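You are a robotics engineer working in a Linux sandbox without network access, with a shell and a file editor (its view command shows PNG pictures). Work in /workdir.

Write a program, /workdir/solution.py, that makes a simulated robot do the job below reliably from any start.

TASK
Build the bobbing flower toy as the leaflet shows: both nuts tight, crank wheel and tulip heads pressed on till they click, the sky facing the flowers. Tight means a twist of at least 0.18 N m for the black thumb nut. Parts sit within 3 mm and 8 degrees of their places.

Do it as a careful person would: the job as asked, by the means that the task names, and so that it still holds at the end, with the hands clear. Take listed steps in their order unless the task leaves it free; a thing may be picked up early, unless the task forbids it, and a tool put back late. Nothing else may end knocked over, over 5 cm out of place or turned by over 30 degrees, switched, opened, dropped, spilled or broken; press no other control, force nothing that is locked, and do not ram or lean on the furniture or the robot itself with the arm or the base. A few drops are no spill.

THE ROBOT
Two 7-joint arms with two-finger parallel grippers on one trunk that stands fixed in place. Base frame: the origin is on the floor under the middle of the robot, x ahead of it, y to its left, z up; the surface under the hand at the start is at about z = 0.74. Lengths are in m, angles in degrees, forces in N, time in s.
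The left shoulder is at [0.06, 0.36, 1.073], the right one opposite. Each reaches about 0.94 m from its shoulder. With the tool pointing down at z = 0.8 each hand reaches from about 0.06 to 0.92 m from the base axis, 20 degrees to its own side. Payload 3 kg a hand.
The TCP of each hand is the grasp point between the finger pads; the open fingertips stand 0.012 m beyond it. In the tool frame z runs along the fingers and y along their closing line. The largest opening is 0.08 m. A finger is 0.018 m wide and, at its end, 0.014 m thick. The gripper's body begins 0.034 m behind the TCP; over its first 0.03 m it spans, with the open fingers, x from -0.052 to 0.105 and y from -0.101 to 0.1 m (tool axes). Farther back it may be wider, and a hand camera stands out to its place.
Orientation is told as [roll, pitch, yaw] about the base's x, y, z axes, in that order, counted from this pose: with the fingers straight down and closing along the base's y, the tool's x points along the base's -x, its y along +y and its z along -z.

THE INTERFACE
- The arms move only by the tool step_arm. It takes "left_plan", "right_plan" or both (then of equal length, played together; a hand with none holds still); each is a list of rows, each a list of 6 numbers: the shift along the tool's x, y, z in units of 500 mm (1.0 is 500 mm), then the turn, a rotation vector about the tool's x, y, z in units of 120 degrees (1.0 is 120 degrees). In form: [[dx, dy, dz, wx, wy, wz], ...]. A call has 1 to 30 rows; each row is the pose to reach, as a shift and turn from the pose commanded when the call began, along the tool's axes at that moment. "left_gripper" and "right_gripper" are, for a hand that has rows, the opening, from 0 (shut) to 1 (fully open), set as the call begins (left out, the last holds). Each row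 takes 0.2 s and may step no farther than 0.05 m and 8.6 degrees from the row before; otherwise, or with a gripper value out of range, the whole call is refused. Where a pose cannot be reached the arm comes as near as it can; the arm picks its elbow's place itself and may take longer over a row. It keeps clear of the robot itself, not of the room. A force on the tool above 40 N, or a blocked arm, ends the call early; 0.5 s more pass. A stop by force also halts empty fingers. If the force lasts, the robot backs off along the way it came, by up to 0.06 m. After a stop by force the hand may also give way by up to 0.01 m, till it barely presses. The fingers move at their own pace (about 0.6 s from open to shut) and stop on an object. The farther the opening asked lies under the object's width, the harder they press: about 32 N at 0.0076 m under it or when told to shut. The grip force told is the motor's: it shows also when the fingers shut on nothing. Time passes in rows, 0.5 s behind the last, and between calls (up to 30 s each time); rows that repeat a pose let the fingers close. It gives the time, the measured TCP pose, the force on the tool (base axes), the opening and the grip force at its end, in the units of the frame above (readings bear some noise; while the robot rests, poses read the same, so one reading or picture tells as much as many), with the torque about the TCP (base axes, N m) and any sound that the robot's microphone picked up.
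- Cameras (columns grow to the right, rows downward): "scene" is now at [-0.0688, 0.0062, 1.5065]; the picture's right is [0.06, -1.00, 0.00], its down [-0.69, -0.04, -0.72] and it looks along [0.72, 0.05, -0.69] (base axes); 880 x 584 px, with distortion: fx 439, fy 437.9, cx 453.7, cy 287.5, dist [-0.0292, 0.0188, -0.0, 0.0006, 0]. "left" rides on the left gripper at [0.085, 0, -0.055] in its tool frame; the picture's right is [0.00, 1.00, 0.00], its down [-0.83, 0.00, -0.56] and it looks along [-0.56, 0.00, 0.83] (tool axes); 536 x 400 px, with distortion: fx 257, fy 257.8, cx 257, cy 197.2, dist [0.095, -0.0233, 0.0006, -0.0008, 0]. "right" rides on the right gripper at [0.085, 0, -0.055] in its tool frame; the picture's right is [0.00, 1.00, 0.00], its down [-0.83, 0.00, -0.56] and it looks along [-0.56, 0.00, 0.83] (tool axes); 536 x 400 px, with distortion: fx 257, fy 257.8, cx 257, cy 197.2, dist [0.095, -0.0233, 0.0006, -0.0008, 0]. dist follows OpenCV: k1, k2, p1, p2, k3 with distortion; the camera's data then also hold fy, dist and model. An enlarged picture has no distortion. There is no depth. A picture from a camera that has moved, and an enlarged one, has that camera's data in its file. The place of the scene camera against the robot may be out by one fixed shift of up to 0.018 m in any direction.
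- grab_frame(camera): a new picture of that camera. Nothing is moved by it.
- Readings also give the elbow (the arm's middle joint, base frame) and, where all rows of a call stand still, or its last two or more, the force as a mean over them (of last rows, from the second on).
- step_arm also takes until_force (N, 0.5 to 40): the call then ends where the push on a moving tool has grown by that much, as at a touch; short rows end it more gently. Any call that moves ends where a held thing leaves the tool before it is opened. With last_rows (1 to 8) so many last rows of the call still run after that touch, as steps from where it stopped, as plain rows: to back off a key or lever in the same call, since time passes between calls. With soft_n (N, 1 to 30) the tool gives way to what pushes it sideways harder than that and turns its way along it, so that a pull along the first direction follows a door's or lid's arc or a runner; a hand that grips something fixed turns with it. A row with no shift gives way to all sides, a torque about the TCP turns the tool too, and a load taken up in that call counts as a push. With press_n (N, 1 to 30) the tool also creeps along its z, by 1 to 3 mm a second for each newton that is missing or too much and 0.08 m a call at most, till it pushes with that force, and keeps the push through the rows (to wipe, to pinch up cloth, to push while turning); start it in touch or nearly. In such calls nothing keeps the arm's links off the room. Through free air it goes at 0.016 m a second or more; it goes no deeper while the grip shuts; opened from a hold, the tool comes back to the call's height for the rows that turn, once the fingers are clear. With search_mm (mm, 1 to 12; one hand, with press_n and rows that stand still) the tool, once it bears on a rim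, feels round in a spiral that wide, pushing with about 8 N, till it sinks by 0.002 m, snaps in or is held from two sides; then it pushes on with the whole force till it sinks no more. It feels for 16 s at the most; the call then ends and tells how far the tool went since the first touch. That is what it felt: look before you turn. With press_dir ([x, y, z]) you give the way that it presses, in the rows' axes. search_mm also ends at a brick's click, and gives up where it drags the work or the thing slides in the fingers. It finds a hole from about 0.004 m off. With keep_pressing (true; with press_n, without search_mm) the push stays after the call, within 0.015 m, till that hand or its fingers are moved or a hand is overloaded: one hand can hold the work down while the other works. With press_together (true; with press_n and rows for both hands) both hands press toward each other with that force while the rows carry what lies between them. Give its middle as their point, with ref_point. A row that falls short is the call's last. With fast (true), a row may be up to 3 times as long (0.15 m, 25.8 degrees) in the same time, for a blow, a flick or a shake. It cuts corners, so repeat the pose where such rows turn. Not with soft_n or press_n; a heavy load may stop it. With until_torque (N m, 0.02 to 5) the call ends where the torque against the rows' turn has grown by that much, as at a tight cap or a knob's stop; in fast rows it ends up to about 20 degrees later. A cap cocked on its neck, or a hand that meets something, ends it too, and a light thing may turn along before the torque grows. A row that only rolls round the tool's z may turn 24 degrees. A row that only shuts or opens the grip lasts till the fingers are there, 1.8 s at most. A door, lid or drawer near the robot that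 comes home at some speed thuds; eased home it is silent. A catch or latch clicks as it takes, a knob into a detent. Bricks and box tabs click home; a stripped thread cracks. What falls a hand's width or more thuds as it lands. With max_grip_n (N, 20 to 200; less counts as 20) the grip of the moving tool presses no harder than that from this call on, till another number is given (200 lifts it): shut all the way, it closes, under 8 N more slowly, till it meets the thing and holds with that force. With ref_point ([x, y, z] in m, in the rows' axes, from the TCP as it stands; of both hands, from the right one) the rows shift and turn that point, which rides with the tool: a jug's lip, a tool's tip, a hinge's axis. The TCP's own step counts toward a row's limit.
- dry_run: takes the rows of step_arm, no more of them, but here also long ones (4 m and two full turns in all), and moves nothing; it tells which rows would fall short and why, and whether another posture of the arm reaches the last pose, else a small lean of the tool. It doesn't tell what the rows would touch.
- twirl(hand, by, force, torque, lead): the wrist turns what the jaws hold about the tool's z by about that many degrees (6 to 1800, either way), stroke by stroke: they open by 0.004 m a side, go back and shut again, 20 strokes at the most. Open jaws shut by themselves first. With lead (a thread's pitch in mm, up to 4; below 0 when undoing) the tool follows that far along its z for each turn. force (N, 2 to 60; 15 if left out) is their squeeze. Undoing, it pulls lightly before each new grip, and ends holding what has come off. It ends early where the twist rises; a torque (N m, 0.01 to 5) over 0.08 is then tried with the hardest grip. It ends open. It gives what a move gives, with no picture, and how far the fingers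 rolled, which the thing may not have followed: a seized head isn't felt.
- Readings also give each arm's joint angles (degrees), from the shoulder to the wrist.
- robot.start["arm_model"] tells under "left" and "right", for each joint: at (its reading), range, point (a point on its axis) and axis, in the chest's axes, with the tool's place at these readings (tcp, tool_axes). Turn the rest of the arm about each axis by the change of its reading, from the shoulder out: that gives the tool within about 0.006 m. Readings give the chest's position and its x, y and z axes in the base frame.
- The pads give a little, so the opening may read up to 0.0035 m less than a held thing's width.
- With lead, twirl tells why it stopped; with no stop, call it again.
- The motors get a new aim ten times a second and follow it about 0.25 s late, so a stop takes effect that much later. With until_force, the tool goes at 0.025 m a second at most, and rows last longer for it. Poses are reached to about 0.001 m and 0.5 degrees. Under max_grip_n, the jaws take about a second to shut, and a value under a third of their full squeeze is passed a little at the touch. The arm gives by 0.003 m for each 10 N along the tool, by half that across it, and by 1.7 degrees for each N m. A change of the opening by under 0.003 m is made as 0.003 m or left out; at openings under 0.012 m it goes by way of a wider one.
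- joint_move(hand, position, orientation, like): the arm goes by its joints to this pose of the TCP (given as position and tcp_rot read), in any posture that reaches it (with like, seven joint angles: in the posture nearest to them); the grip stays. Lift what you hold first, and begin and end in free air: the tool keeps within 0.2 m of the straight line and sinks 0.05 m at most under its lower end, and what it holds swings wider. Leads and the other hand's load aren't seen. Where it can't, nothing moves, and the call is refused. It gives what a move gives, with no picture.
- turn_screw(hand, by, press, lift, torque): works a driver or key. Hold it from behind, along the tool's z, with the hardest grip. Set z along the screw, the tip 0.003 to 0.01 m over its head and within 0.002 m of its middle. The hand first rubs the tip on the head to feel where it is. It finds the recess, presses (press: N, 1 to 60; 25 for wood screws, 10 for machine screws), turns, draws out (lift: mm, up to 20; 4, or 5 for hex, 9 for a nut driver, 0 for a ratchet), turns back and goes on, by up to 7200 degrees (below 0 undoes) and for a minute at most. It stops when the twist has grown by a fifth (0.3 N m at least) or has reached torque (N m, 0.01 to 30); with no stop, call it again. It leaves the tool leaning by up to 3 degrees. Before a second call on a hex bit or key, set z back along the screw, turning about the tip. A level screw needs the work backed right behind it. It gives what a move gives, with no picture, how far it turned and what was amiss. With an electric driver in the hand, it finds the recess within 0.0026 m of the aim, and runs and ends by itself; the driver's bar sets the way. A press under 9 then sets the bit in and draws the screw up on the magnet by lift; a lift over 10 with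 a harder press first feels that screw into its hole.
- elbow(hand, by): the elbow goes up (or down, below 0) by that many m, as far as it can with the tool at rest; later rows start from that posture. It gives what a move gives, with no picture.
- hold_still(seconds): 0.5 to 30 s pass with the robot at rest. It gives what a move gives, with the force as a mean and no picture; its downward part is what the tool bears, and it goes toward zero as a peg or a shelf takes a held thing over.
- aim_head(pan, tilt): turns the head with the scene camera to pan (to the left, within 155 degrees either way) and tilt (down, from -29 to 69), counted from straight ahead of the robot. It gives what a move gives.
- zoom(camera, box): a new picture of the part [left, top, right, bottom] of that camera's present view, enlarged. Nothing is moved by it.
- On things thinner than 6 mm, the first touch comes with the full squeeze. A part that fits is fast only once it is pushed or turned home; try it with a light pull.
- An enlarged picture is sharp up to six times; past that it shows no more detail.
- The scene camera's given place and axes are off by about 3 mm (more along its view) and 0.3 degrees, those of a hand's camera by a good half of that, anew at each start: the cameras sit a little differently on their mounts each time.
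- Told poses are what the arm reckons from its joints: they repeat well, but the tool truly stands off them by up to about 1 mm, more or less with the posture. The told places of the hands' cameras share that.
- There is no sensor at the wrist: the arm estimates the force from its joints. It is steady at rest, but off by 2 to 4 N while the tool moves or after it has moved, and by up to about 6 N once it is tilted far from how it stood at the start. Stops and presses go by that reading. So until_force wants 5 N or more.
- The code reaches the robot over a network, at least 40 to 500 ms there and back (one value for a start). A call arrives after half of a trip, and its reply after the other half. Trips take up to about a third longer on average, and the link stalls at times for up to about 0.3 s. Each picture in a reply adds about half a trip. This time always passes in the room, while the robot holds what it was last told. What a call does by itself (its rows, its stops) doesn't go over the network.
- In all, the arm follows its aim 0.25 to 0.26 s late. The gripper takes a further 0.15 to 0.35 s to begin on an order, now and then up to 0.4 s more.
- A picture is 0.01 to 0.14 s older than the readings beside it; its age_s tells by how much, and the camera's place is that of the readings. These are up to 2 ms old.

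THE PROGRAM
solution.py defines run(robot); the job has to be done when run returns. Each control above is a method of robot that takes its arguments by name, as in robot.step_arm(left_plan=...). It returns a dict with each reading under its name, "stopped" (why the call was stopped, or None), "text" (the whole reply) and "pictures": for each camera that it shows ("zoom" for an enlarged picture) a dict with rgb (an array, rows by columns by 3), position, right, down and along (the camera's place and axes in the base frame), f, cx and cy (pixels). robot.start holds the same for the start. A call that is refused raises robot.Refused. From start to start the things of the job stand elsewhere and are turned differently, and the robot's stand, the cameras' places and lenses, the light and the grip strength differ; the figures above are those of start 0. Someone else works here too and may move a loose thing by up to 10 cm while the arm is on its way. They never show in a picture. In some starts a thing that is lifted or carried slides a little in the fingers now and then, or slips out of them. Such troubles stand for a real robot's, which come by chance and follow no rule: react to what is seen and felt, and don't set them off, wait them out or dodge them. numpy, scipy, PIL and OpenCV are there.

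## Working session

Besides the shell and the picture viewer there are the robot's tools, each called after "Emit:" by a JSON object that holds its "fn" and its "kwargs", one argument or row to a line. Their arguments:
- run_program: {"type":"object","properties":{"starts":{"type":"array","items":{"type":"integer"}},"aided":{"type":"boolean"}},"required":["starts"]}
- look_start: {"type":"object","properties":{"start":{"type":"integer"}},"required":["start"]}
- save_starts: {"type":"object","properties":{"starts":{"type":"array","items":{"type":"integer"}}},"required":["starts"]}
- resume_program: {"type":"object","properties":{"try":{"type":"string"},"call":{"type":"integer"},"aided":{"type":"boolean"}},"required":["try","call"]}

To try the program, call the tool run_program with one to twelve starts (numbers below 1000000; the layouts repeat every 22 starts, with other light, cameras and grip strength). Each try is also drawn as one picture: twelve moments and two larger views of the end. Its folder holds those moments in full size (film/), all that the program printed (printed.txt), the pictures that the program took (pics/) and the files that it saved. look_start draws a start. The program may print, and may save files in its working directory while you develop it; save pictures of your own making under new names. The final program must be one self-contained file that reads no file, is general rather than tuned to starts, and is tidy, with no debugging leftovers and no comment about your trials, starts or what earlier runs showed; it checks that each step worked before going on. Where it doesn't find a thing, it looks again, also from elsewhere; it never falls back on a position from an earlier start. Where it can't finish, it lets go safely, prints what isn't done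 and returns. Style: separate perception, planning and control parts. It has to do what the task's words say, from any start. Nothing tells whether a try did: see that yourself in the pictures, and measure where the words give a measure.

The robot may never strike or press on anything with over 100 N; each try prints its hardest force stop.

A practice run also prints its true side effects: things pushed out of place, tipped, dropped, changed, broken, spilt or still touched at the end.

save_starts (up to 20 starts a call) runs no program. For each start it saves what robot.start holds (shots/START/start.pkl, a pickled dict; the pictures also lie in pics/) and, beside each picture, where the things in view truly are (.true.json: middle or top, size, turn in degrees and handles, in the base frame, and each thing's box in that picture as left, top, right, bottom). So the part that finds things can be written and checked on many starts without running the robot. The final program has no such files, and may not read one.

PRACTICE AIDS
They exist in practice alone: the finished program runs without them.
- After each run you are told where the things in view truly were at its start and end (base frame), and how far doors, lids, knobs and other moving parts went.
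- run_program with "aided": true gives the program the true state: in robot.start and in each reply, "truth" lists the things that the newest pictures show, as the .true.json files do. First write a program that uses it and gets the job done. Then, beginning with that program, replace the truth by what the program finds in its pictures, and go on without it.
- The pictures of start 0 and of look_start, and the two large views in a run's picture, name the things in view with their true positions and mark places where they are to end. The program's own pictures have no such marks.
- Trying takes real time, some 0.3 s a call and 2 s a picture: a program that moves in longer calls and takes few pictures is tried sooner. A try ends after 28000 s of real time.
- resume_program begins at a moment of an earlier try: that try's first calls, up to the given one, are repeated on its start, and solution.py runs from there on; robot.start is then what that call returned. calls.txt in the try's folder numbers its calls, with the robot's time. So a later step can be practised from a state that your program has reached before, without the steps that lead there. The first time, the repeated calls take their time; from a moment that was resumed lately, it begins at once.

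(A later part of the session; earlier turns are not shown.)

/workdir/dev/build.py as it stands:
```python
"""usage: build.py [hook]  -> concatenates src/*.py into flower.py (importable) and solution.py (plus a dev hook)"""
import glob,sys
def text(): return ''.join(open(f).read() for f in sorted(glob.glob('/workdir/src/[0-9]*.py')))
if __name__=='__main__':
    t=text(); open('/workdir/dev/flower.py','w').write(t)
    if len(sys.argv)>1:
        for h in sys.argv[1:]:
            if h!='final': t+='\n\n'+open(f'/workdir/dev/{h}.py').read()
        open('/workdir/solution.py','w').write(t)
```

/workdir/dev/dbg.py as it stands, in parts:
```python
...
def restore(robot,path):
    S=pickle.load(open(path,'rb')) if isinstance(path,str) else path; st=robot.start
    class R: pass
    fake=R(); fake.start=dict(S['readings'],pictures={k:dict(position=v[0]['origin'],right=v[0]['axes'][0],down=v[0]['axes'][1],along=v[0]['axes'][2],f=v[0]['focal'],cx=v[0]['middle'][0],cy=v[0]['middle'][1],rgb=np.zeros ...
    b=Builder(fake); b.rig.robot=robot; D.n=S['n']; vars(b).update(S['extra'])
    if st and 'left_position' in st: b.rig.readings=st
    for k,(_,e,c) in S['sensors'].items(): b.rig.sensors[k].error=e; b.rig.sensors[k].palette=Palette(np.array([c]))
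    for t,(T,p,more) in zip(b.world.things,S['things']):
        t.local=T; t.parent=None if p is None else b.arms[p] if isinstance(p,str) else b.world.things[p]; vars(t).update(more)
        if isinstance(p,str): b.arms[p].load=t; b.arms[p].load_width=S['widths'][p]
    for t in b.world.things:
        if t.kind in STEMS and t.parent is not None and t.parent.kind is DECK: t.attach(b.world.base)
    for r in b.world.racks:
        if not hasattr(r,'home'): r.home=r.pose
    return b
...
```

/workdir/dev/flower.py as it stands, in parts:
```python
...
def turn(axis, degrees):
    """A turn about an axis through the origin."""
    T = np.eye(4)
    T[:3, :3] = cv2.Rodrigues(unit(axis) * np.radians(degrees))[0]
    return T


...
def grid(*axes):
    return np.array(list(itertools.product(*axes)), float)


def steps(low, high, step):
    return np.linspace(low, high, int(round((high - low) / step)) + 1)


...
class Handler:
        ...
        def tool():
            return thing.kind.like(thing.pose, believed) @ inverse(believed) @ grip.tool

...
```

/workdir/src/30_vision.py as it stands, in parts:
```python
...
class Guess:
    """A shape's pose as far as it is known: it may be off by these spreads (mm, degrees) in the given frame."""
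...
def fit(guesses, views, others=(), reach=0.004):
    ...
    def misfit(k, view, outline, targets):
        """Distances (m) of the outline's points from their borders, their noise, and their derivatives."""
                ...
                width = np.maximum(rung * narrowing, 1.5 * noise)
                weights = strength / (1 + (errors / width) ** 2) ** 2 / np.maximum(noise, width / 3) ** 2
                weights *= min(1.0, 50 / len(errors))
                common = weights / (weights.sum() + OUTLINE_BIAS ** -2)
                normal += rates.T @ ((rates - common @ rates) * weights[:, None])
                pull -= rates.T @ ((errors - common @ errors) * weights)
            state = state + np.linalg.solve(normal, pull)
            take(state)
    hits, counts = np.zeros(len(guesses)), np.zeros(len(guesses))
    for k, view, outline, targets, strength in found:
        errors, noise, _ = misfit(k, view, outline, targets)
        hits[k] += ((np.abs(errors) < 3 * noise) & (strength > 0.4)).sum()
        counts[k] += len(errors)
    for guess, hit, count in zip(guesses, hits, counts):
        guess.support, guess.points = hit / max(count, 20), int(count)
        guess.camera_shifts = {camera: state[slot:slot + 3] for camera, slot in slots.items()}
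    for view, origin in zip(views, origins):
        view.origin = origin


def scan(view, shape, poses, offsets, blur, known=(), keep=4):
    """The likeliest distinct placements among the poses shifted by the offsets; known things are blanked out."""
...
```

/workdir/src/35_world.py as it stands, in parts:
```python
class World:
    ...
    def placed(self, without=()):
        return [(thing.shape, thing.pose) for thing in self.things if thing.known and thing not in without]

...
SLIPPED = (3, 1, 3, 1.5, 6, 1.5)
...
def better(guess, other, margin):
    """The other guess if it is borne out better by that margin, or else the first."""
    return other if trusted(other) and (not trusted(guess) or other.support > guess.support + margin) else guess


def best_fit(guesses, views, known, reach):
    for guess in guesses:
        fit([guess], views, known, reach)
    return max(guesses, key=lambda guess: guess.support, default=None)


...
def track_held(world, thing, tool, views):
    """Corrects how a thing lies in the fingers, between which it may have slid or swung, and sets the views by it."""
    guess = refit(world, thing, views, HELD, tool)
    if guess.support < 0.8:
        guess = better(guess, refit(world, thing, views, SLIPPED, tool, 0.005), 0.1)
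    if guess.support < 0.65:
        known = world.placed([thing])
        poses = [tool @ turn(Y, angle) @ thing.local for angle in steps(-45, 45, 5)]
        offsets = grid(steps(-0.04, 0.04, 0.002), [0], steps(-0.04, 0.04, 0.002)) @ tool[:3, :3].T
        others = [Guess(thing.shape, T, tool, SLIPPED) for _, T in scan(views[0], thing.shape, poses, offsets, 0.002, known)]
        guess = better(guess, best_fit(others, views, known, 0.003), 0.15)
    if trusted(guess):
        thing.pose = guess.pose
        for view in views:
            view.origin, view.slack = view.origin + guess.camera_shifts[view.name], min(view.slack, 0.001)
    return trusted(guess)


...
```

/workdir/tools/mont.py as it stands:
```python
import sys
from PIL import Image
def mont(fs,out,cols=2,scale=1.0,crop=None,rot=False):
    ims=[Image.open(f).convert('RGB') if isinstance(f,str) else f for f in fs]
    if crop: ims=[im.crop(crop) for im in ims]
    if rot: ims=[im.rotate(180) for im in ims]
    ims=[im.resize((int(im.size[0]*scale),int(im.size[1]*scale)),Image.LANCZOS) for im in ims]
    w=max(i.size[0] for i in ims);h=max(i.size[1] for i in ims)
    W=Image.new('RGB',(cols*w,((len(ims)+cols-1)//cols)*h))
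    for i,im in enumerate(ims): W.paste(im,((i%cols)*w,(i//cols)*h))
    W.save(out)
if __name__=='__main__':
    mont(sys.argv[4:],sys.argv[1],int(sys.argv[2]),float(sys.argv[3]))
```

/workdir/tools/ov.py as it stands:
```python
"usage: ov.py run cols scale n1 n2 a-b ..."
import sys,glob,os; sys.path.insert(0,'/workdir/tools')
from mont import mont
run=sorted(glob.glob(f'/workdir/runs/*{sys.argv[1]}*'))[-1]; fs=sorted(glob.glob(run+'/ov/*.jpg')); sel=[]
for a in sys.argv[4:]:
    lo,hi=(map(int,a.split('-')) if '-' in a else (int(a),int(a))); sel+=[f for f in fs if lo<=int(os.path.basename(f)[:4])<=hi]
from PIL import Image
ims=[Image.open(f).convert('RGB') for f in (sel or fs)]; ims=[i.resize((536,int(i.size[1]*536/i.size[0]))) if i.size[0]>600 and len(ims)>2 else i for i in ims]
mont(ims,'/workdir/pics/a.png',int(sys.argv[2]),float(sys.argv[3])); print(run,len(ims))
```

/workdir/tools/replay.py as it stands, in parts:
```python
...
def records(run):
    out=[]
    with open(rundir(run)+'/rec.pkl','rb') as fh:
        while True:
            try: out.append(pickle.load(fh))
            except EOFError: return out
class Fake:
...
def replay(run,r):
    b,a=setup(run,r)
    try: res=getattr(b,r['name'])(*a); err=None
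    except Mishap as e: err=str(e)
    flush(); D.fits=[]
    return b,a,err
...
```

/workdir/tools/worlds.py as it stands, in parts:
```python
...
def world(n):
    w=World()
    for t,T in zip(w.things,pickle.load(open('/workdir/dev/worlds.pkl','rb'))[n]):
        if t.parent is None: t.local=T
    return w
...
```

View /workdir/pics/a.png

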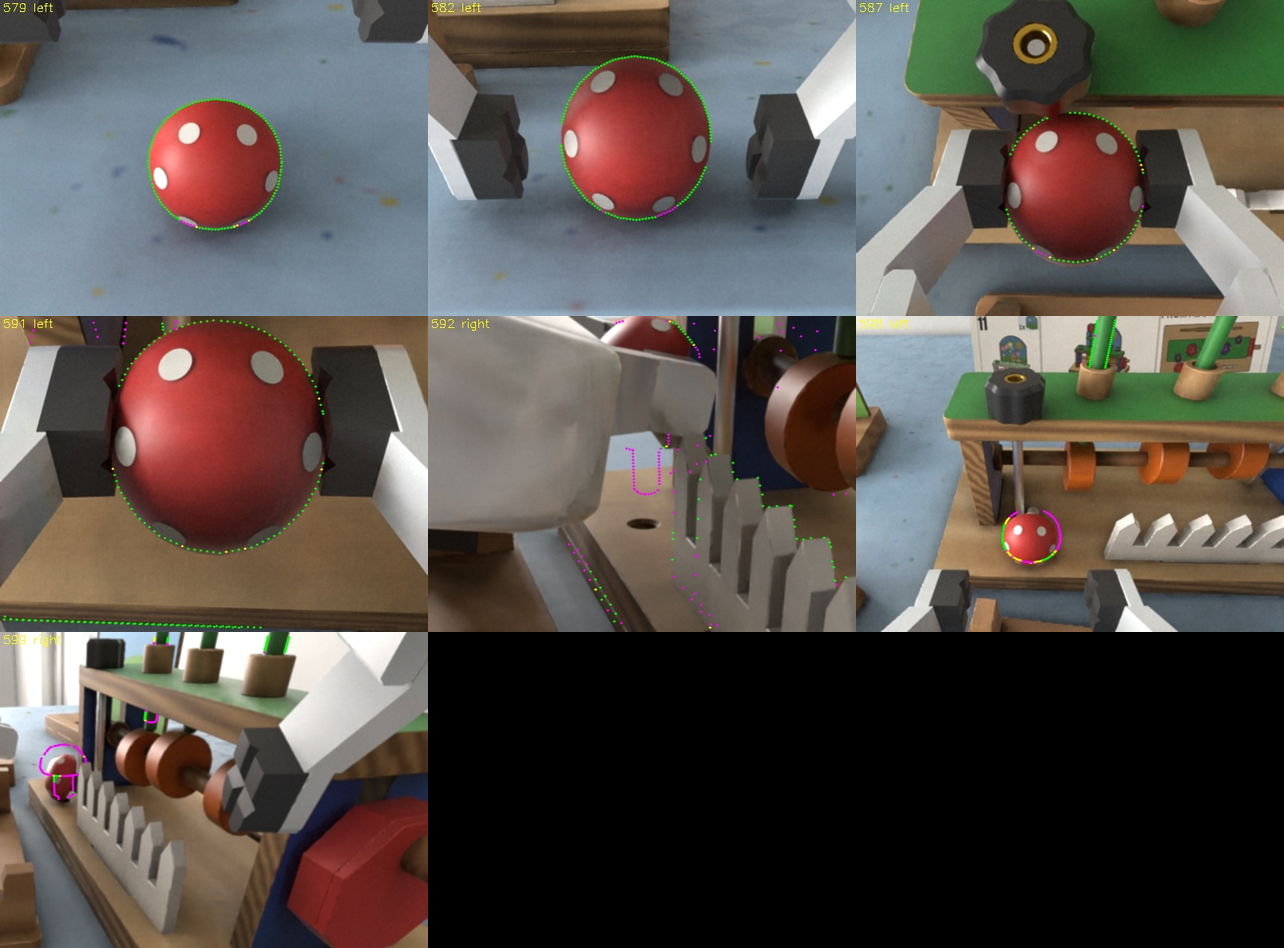

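```bash
cd /workdir && python tools/ov.py 039 3 0.8 604-622
```

```text
/workdir/runs/039_start0 9
```

View /workdir/pics/a.png

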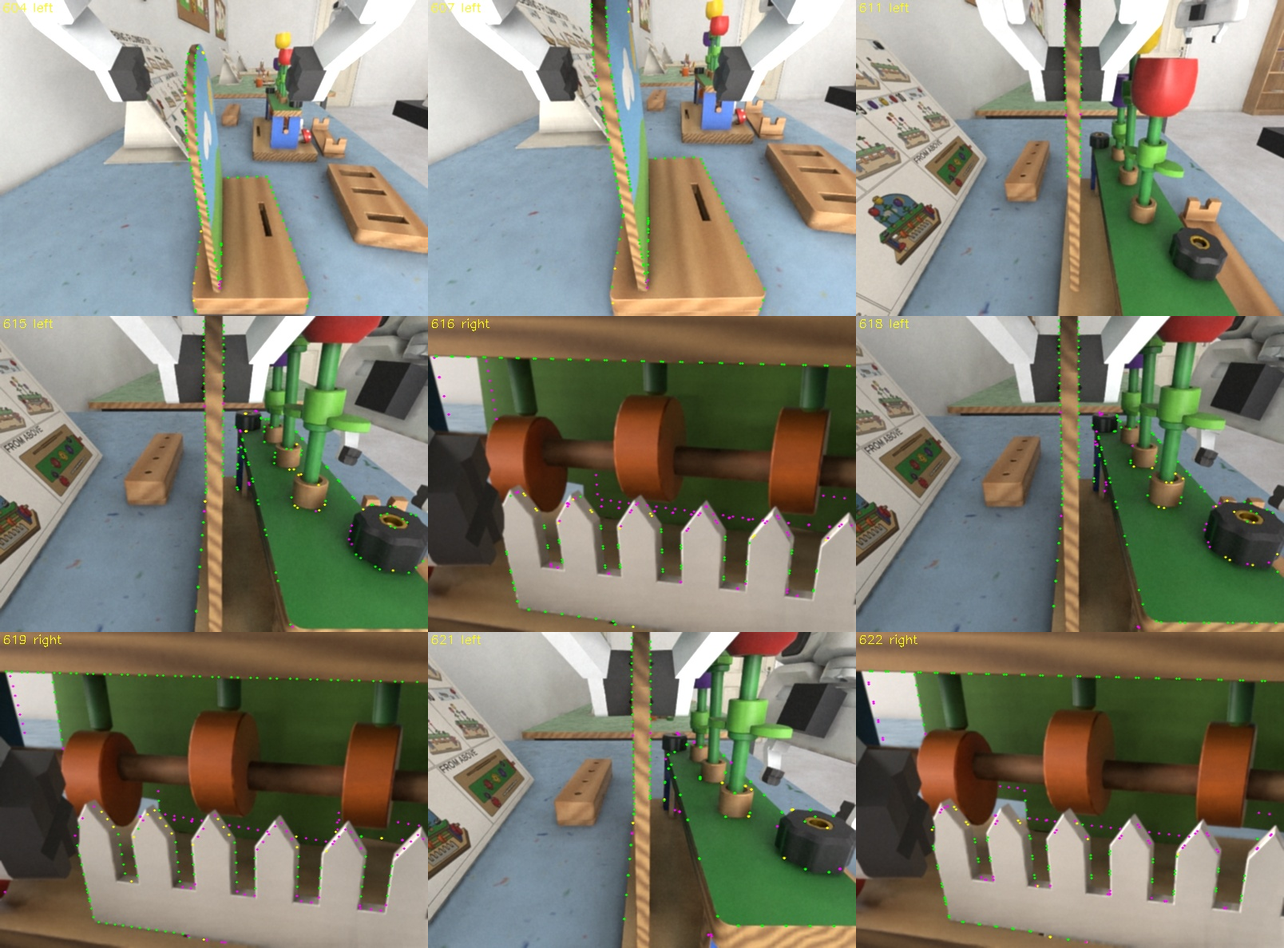

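```bash
cd /workdir && python - <<'EOF'
import re
p='src/30_vision.py'; s=open(p).read()
old=s[s.index("    hits, counts = np.zeros(len(guesses)), np.zeros(len(guesses))"):s.index("        guess.camera_shifts = {camera")]
new='''    tally = np.zeros((len(guesses), 3))
    for k, view, outline, targets, strength in found:
        errors, noise, _ = misfit(k, view, outline, targets)
        say = min(len(errors), 40)
        tally[k] += say * ((np.abs(errors) < 3 * noise) & (strength > 0.4)).mean(), say, len(errors)
    for guess, (hits, say, count) in zip(guesses, tally):
        guess.support, guess.points = hits / max(say, 20), int(count)
'''
s=s.replace(old,new); open(p,'w').write(s)
p='src/35_world.py'; s=open(p).read()
old=s[s.index("    if guess.support < 0.65:\n        known = world.placed([thing])"):s.index("        guess = better(guess, best_fit(others")]
new='''    if guess.support < 0.7:
        known, step = world.placed([thing]), min(np.degrees(0.004 / thing.shape.radius), 5)
        poses = [tool @ turn(Y, angle) @ thing.local for angle in steps(-45, 45, step)]
        offsets = grid(steps(-0.04, 0.04, 0.002), [0], steps(-0.04, 0.04, 0.002)) @ tool[:3, :3].T
        poses = [T for view in views for _, T in scan(view, thing.shape, poses, offsets, 0.002, known, 3)] + poses[::4]
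        others = [Guess(thing.shape, T, tool, SLIPPED) for T in poses]
'''
s=s.replace(old,new); open(p,'w').write(s)
EOF
python dev/build.py; cat tools/replay.py; cat tools/ba.py; time python tools/replay.py 039 590 592 2 1
```

```text
"offline replay of recorded perception steps"
import sys,glob,json,os
os.makedirs('/tmp/off',exist_ok=True); os.chdir('/tmp/off')
exec(open('/workdir/dev/flower.py').read()+open('/workdir/dev/dbg.py').read())
D.record=False; VERB=[True]
def LOG(*a):
    if VERB[0]: print(*a)
def rundir(run): return sorted(glob.glob(f'/workdir/runs/*{run}*'))[-1]
def records(run):
    out=[]
    with open(rundir(run)+'/rec.pkl','rb') as fh:
        while True:
            try: out.append(pickle.load(fh))
            except EOFError: return out
class Fake:
    start=None
    class Refused(Exception): pass
    def __init__(s,run,pic): s.files=sorted(glob.glob(rundir(run)+'/pics/*_zoom.png'),key=lambda f:int(os.path.basename(f).split('_')[0])); s.k=pic
    def zoom(s,camera,box):
        f=s.files[s.k]; s.k+=1; d=json.load(open(f[:-3]+'json')); d['rgb']=cv2.imread(f)[...,::-1].copy()
        return dict(pictures=dict(zoom=d),text='')
def setup(run,r):
    b=restore(Fake(run,r['pic']),r['state'])
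    def dec(k,x):
        if k=='seat': s=Seat.__new__(Seat); vars(s).update(x); s.host=b.world.things[x['host']]; return s
        return b.world.things[x] if k=='thing' else b.arms[x] if k=='arm' else x
    return b,[dec(*x) for x in r['args']]
def replay(run,r):
    b,a=setup(run,r)
    try: res=getattr(b,r['name'])(*a); err=None
    except Mishap as e: err=str(e)
    flush(); D.fits=[]
    return b,a,err
def show(ns,cols=3,scale=.8):
    sys.path.insert(0,'/workdir/tools'); from mont import mont; from PIL import Image
    mont([Image.open(f'/tmp/off/ov/{n:04d}.jpg').convert('RGB') for n in ns if os.path.exists(f'/tmp/off/ov/{n:04d}.jpg')],'/workdir/pics/a.png',cols,scale)
if __name__=='__main__':
    run=sys.argv[1]; R=records(run); lo,hi=int(sys.argv[2]),int(sys.argv[3]); os.system('rm -f /tmp/off/ov/*')
    for r in R:
        if lo<=r['n']<=hi: print('##',r['n'],r['name']); print('   =>',replay(run,r)[2])
    show(range(lo,hi+6),*(map(eval,sys.argv[4:6])))
import sys; sys.path.insert(0,'/workdir/dev'); sys.path.insert(0,'/workdir/tools')
from flower import *
from scipy.optimize import least_squares
from PIL import Image, ImageDraw
from mont import mont
def overlay(view,placed,reach=.001,scale=1,others=(),flip=None,text=''):
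    im=np.clip(view.rgb,0,255).astype('u1'); im=cv2.resize(im,None,fx=scale,fy=scale,interpolation=cv2.INTER_CUBIC)
    for i,(sh,T) in enumerate(placed):
        o=Outline(view,sh,T,[p for j,p in enumerate(placed) if j!=i]+list(others)+view.hands,250)
        off,st=o.match(view,reach)
        for p,n,d,s in zip(o.pixels,o.normal,off,st):
            c=(0,255,0) if s>.4 and abs(d)<1.5 else (255,255,0) if s>.4 else (255,0,255)
            q=((p+.5)*scale-.5)*16
            cv2.circle(im,(int(q[0]),int(q[1])),14,c,-1,cv2.LINE_AA,4)
    if (view.axes[1]@Z>0 or view.axes[0]@Y>.3) if flip is None else flip: im=im[::-1,::-1]
    im=Image.fromarray(np.ascontiguousarray(im)); ImageDraw.Draw(im).text((3,3),text,fill=(255,255,0))
    return im
def adjust(model,P,free,obs,extra0,setup,prior=None,reaches=(.002,.0012,.0008,.0006),others=lambda i:[],verbose=True):
    """obs: list of views; setup(extra)-> list over obs of (T_body, origin, axes). Fits params `free` and extra."""
    P=dict(P); x=np.r_[[P[k] for k in free],extra0].astype(float); x0=x.copy(); nf=len(free)
    def mk(x): return model(dict(P,**dict(zip(free,x[:nf]))))
    for reach in reaches:
        sh=mk(x); M=[]
        for i,(v,(T,o,ax)) in enumerate(zip(obs,setup(x[nf:]))):
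            v.origin,v.axes=o,ax
            ol=Outline(v,sh,T,others(i)+v.hands,300); d,s=ol.match(v,reach); k=s>.4
            M.append((ol.edge[k],ol.part[k],(ol.pixels+d[:,None]*ol.normal)[k],ol.normal[k]))
        def res(x):
            sh=mk(x); r=[]
            for v,(T,o,ax),(e,t,q,n) in zip(obs,setup(x[nf:]),M):
                v.origin,v.axes=o,ax
                p,z=v.project(apply(T,sh.edges[e,0]+(sh.edges[e,1]-sh.edges[e,0])*t[:,None]))
                r.append(((p-q)*n).sum(1)*z/v.focal*1000/np.hypot(.1,400*z/v.focal))
            r.append((x[:nf]-x0[:nf])/2)
            if prior: r.append(prior(x[nf:]))
            return np.concatenate(r)
        s=least_squares(res,x,loss='cauchy',f_scale=max(1,reach*1500),max_nfev=12,diff_step=None,x_scale=1.0); x=s.x
    r=res(x)
    if verbose: print('n',len(r),'median |r|',np.round(np.median(np.abs(r)),2),{k:round(float(v),2) for k,v in zip(free,x[:nf])})
    return dict(P,**dict(zip(free,x[:nf]))),x[nf:]
def six(e): return twist(np.r_[np.asarray(e[:3])*MM,np.radians(e[3:6])])
## 590 measure
measure left toadstool
    fit [591, 592] toadstool s0.39 n205 d[ 0.  -0.  -0.   0.1 -0.4 -0.2] {}
    fit [591, 592] toadstool s0.40 n207 d[ 0.4 -0.  -0.3  0.  -1.1 -0.1] {}
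    fit [591, 592] toadstool s0.35 n181 d[-0.4 -0.  -1.4  0.4 11.1 -0.2] {}
    fit [591, 592] toadstool s0.36 n203 d[ 1.3 -0.  -1.1  0.5 -4.1 -0.3] {}
    fit [591, 592] toadstool s0.34 n204 d[-1.2  0.   0.5  0.3  2.2 -0.4] {}
    fit [591, 592] toadstool s0.28 n54 d[ 0.3  0.   1.6  0.  -1.3 -0.1] {'right': [-1.1, 0.3, 0.0]}
    fit [591, 592] toadstool s0.13 n164 d[ 1.7  0.6 -0.  -1.  -1.   0.4] {'right': [1.6, -0.6, 0.2]}
    fit [591, 592] toadstool s0.11 n278 d[-0.2  0.2 -0.5 -0.5 -0.7  0.6] {'right': [-0.9, 0.3, -1.0]}
    fit [591, 592] toadstool s0.21 n203 d[ 2.5  0.  -0.7  0.  17.3 -0. ] {'right': [0.1, -0.1, -0.6]}
    fit [591, 592] toadstool s0.24 n210 d[ 3.6 -0.3 -2.  -0.5 -0.3  0.1] {'right': [0.4, -0.2, -0.5]}
    fit [591, 592] toadstool s0.38 n206 d[ 0.4 -0.  -0.3 -0.1  3.9 -0.1] {}
    fit [591, 592] toadstool s0.38 n208 d[  0.1  -0.   -0.1   0.3 -14.3  -0.2] {}
    fit [591, 592] toadstool s0.36 n184 d[-0.7 -0.1  0.   0.6 10.5  0.5] {}
  !! measure the toadstool can't be made out in the fingers
   => the toadstool can't be made out in the fingers
real	0m4.531s
user	0m4.403s
sys	0m0.244s
```

```bash
cd /workdir && python - <<'EOF'
import sys; sys.argv=['x']; exec(open('tools/replay.py').read().split("if __name__")[0])
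R=records('039'); r=[r for r in R if r['n']==590][0]
f=Fake('039',r['pic']).files[r['pic']+1]; im=cv2.imread(f)[::-1,::-1]
r2=[r for r in R if r['n']==597][0]
im2=cv2.imread(Fake('039',0).files[r2['pic']+1])[::-1,::-1]
a=cv2.resize(im[0:260,120:420],None,fx=2.2,fy=2.2,interpolation=cv2.INTER_CUBIC); b=cv2.resize(im2[100:230,0:150],None,fx=4.4,fy=4.4,interpolation=cv2.INTER_CUBIC)
cv2.imwrite('/workdir/pics/a.png',np.clip(np.hstack([a,b])*1.5,0,255).astype('u1'))
EOF
```

```text
(no output)
```

View /workdir/pics/a.png

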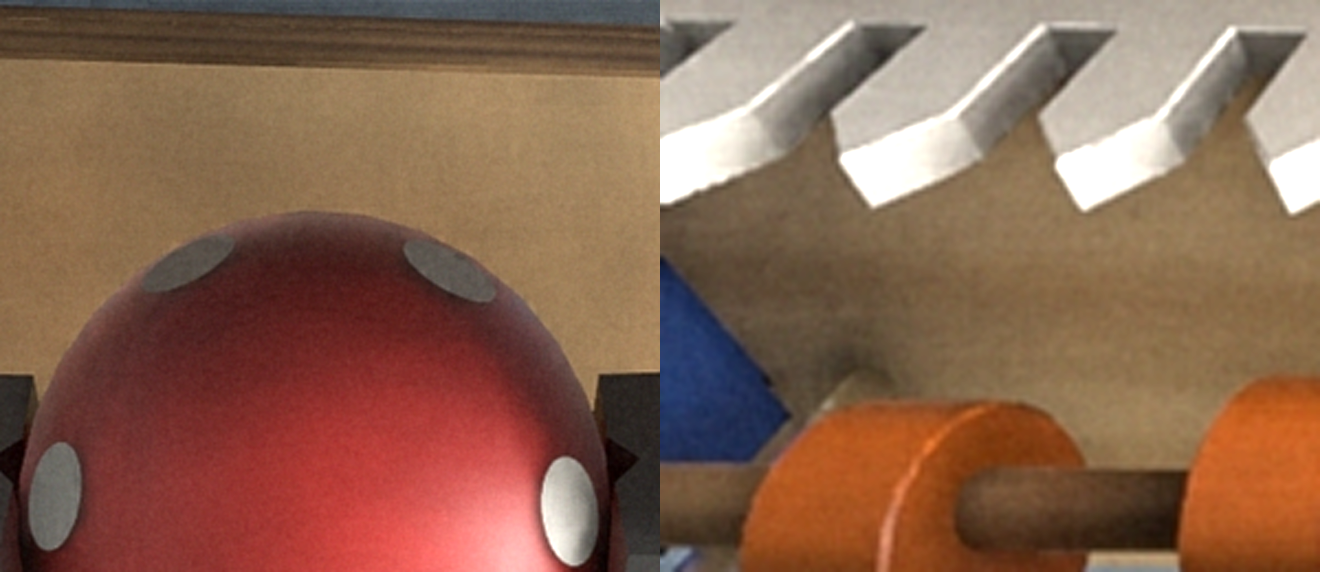

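```bash
cd /workdir && ls runs/039_start0/pics | head -4; sed -i "s|key=lambda f:int(os.path.basename(f).split('_')\[0\])); s.k=pic|key=lambda f:int(os.path.basename(f).split('_')[0])); s.files=[f for f in s.files if int(os.path.basename(f).split('_')[0])>0]; s.k=pic|" tools/replay.py; time python tools/replay.py 039 590 598 2 1
```

```text
604_zoom.json
604_zoom.png
606_zoom.json
606_zoom.png
## 590 measure
measure left toadstool
    fit [591, 592] toadstool s0.39 n205 d[ 0.  -0.  -0.   0.1 -0.4 -0.2] {}
    fit [591, 592] toadstool s0.40 n207 d[ 0.4 -0.  -0.3  0.  -1.1 -0.1] {}
    fit [591, 592] toadstool s0.35 n181 d[-0.4 -0.  -1.4  0.4 11.1 -0.2] {}
    fit [591, 592] toadstool s0.36 n203 d[ 1.3 -0.  -1.1  0.5 -4.1 -0.3] {}
    fit [591, 592] toadstool s0.34 n204 d[-1.2  0.   0.5  0.3  2.2 -0.4] {}
    fit [591, 592] toadstool s0.28 n54 d[ 0.3  0.   1.6  0.  -1.3 -0.1] {'right': [-1.1, 0.3, 0.0]}
    fit [591, 592] toadstool s0.13 n164 d[ 1.7  0.6 -0.  -1.  -1.   0.4] {'right': [1.6, -0.6, 0.2]}
    fit [591, 592] toadstool s0.11 n278 d[-0.2  0.2 -0.5 -0.5 -0.7  0.6] {'right': [-0.9, 0.3, -1.0]}
    fit [591, 592] toadstool s0.21 n203 d[ 2.5  0.  -0.7  0.  17.3 -0. ] {'right': [0.1, -0.1, -0.6]}
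    fit [591, 592] toadstool s0.24 n210 d[ 3.6 -0.3 -2.  -0.5 -0.3  0.1] {'right': [0.4, -0.2, -0.5]}
    fit [591, 592] toadstool s0.38 n206 d[ 0.4 -0.  -0.3 -0.1  3.9 -0.1] {}
    fit [591, 592] toadstool s0.38 n208 d[  0.1  -0.   -0.1   0.3 -14.3  -0.2] {}
    fit [591, 592] toadstool s0.36 n184 d[-0.7 -0.1  0.   0.6 10.5  0.5] {}
  !! measure the toadstool can't be made out in the fingers
   => the toadstool can't be made out in the fingers
## 597 check
check toadstool
    fit [598, 599] grp s0.05 n338 d[ 1.4 -0.3 -0.  -0.  -0.   0.8] {'left': [-0.6, -0.0, -0.2], 'right': [0.2, 0.1, 0.3]}
    fit [598, 599] grp s0.07 n362 d[ 1.5 -0.1  0.1 -0.  -0.  -0.3] {'right': [-0.5, 0.0, -0.3]}
    fit [598, 599] grp s0.03 n329 d[ 0.6  0.1 -0.  -0.  -0.   0.4] {}
    fit [598, 599] grp s0.06 n375 d[ 2.8 -1.  -0.  -0.  -0.   0.5] {'left': [-0.3, -0.2, -0.2], 'right': [-0.4, 0.4, 0.3]}
    fit [598, 599] grp s0.07 n213 d[-3.1 -1.6 -0.   0.   0.  -0.8] {'left': [-0.5, 0.5, -0.3], 'right': [1.3, -0.1, 0.4]}
    fit [598, 599] grp s0.00 n0 d[0. 0. 0. 0. 0. 0.] {}
    fit [598, 599] grp s0.00 n0 d[0. 0. 0. 0. 0. 0.] {}
    fit [598, 599] grp s0.00 n0 d[0. 0. 0. 0. 0. 0.] {}
    fit [598, 599] grp s0.00 n0 d[0. 0. 0. 0. 0. 0.] {}
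    fit [598, 599] grp s0.00 n0 d[0. 0. 0. 0. 0. 0.] {}
    fit [598, 599] grp s0.00 n0 d[0. 0. 0. 0. 0. 0.] {}
    fit [598, 599] toadstool s0.11 n53 d[ 0.6  0.1  0.3 -0.5  0.9  0.1] {'right': [-0.3, -0.0, -0.1]}
    fit [598, 599] toadstool s0.00 n63 d[-0. -0. -0.  0. -0. -0.] {}
  !! check the toadstool isn't in its place
   => the toadstool isn't in its place
real	0m6.558s
user	0m7.909s
sys	0m0.300s
```

View /workdir/pics/a.png

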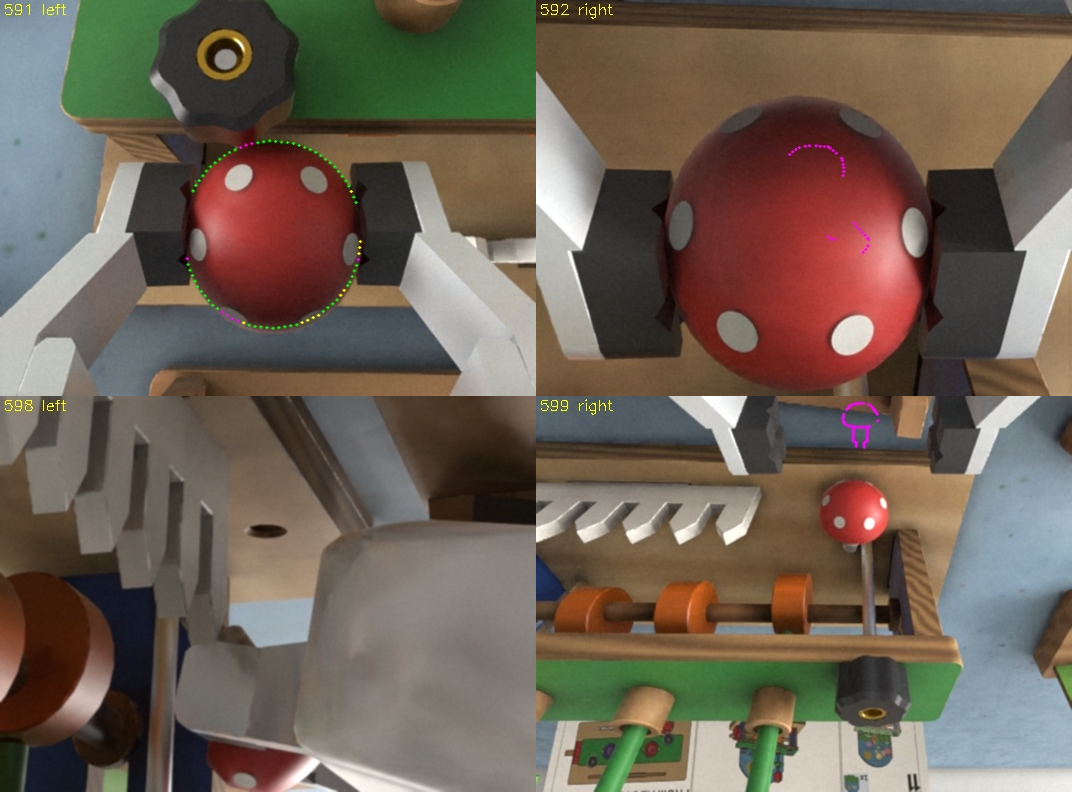

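```bash
cd /workdir && sed -i "s|s.files=\[f for f in s.files if int(os.path.basename(f).split('_')\[0\])>0\]; s.k=pic|s.k=pic+int(os.environ.get('OFF',0))|" tools/replay.py && sed -i "s|    if st and 'left_position' in st: b.rig.readings=st|    if st and 'left_position' in st: b.rig.readings=st\n    if st and 'zoom' in st.get('pictures',{}): D.pic=1|" dev/dbg.py; time OFF=1 python tools/replay.py 039 590 598 2 1
```

```text
## 590 measure
measure left toadstool
    fit [591, 592] toadstool s0.54 n185 d[ 0.1  0.  -0.3 -0.1  1.5 -0.2] {'right': [-0.0, -0.2, -0.6]}
    fit [591, 592] toadstool s0.54 n195 d[-0.1 -0.  -0.4 -0.5  5.5 -0.6] {'right': [-1.9, 0.4, 0.9]}
    fit [591, 592] toadstool s0.71 n154 d[ 1.  -0.  -2.5 -0.1  5.8 -0. ] {'right': [0.9, -0.3, -0.4]}
    fit [591, 592] toadstool s0.50 n195 d[ 1.2 -0.  -1.6 -0.2 -1.2 -0.3] {'right': [-1.3, 0.3, 0.2]}
    fit [591, 592] toadstool s0.49 n166 d[ 0.4 -0.  -0.9  0.3 -0.8 -0.7] {'right': [1.5, -0.6, -1.3]}
    fit [591, 592] toadstool s0.24 n152 d[ 0.5 -0.1 -2.6 -0.1 -4.1 -0. ] {'right': [-2.1, 0.6, -2.0]}
    fit [591, 592] toadstool s0.17 n182 d[-1.5  0.2  0.4  0.1  3.5 -0.2] {'right': [-1.3, 0.6, 0.4]}
    fit [591, 592] toadstool s0.32 n211 d[-0.1 -0.   0.5 -0.3 -6.7  0.5] {'right': [0.4, -0.4, -1.6]}
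    fit [591, 592] toadstool s0.33 n209 d[ 0.3 -0.1  2.   0.1  8.9 -0.2] {'right': [0.3, 0.3, 1.8]}
    fit [591, 592] toadstool s0.39 n185 d[ 0.1 -0.1  0.4 -0.3 12.4 -0.2] {'right': [-1.6, 0.5, 1.6]}
    fit [591, 592] toadstool s0.55 n194 d[-0.   0.  -0.2  0.1  7.4 -0.5] {'right': [-1.6, 0.6, 1.0]}
    fit [591, 592] toadstool s0.54 n196 d[-0.4 -0.  -0.2 -0.3 -5.8  0.1] {'right': [-1.8, 0.5, 0.5]}
    fit [591, 592] toadstool s0.69 n159 d[-0.4 -0.  -0.6  0.   3.  -0.1] {'right': [0.1, 0.4, 0.3]}
    fit [591, 592] grp s0.64 n127 d[ 0.5  0.7  0.2 -0.2  0.1 -0.3] {'right': [-0.6, 0.6, -0.5]}
    fit [591, 592] grp s0.63 n116 d[ 0.6 -1.5  0.  -0.   0.   1.4] {'right': [-1.3, 1.2, -0.0]}
    fit [591, 592] grp s0.66 n128 d[ 0.7  2.2 -0.4  0.3 -0.1  1.4] {'right': [-2.8, 1.2, 0.6]}
    fit [591, 592] toadstool s0.72 n152 d[ 0.   0.  -0.   0.   0.1  0.2] | grp s0.66 n126 d[ 0.  -0.1  0.5 -0.1  0.   0.1] {'right': [-0.4, 0.5, 0.1]}
   => None
## 597 check
check toadstool
    fit [598, 599] grp s0.64 n215 d[ 0.2  0.4 -0.3 -0.  -0.2  0.3] {'left': [-0.2, -0.3, 0.5], 'right': [0.1, 0.2, 0.9]}
    fit [598, 599] grp s0.64 n210 d[ 0.2  0.4 -0.3  0.  -0.2 -1.3] {'left': [-0.2, -0.3, 0.5], 'right': [0.1, 0.2, 0.9]}
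    fit [598, 599] grp s0.66 n213 d[ 4.6  0.3 -0.3 -0.  -0.2  5.3] {'left': [-0.7, -0.4, 0.5], 'right': [-0.4, 0.3, 0.8]}
    fit [598, 599] grp s0.67 n85 d[-0.   0.5 -0.  -1.9  0.1 -0. ] {'right': [-0.5, 0.1, 0.0]}
    fit [598, 599] grp s0.65 n94 d[ 0.   0.5 -0.1 -1.6 -0.2 -0. ] {'right': [-0.6, 0.1, 0.1]}
    fit [598, 599] grp s0.85 n34 d[-0.2  0.9  0.2 -0.   0.1 -0. ] {'left': [-0.3, -0.2, -0.1], 'right': [-0.6, 0.1, 0.0]}
    fit [598, 599] grp s0.96 n24 d[ 0.1  0.6 -0.  -0.2  0.  -0. ] {'right': [-0.6, 0.1, 0.0]}
    fit [598, 599] grp s0.64 n134 d[-0.2  0.2 -0.6 -1.2 -0.1 -0. ] {'left': [0.1, -0.4, 0.2], 'right': [-0.3, 0.2, 0.1]}
    fit [598, 599] grp s0.69 n113 d[-0.1  0.2 -1.7 -1.   0.   0. ] {'left': [-0.0, -0.4, -0.0], 'right': [-0.2, 0.3, 0.9]}
    fit [598, 599] toadstool s0.51 n169 d[-2.1  0.6 -2.5  3.6  0.8  0.2] {'left': [-0.1, -0.2, 0.3], 'right': [1.3, -0.2, 0.3]}
    fit [598, 599] toadstool s0.19 n194 d[-1.6 -0.6 -3.6 -1.5 -0.9 -1.5] {'left': [1.0, 0.3, 1.4], 'right': [-0.2, -0.0, -0.5]}
  misfit toadstool out -2.5 beside 2.2 askew 3.7
   => None
real	0m8.530s
user	0m10.800s
sys	0m0.252s
```

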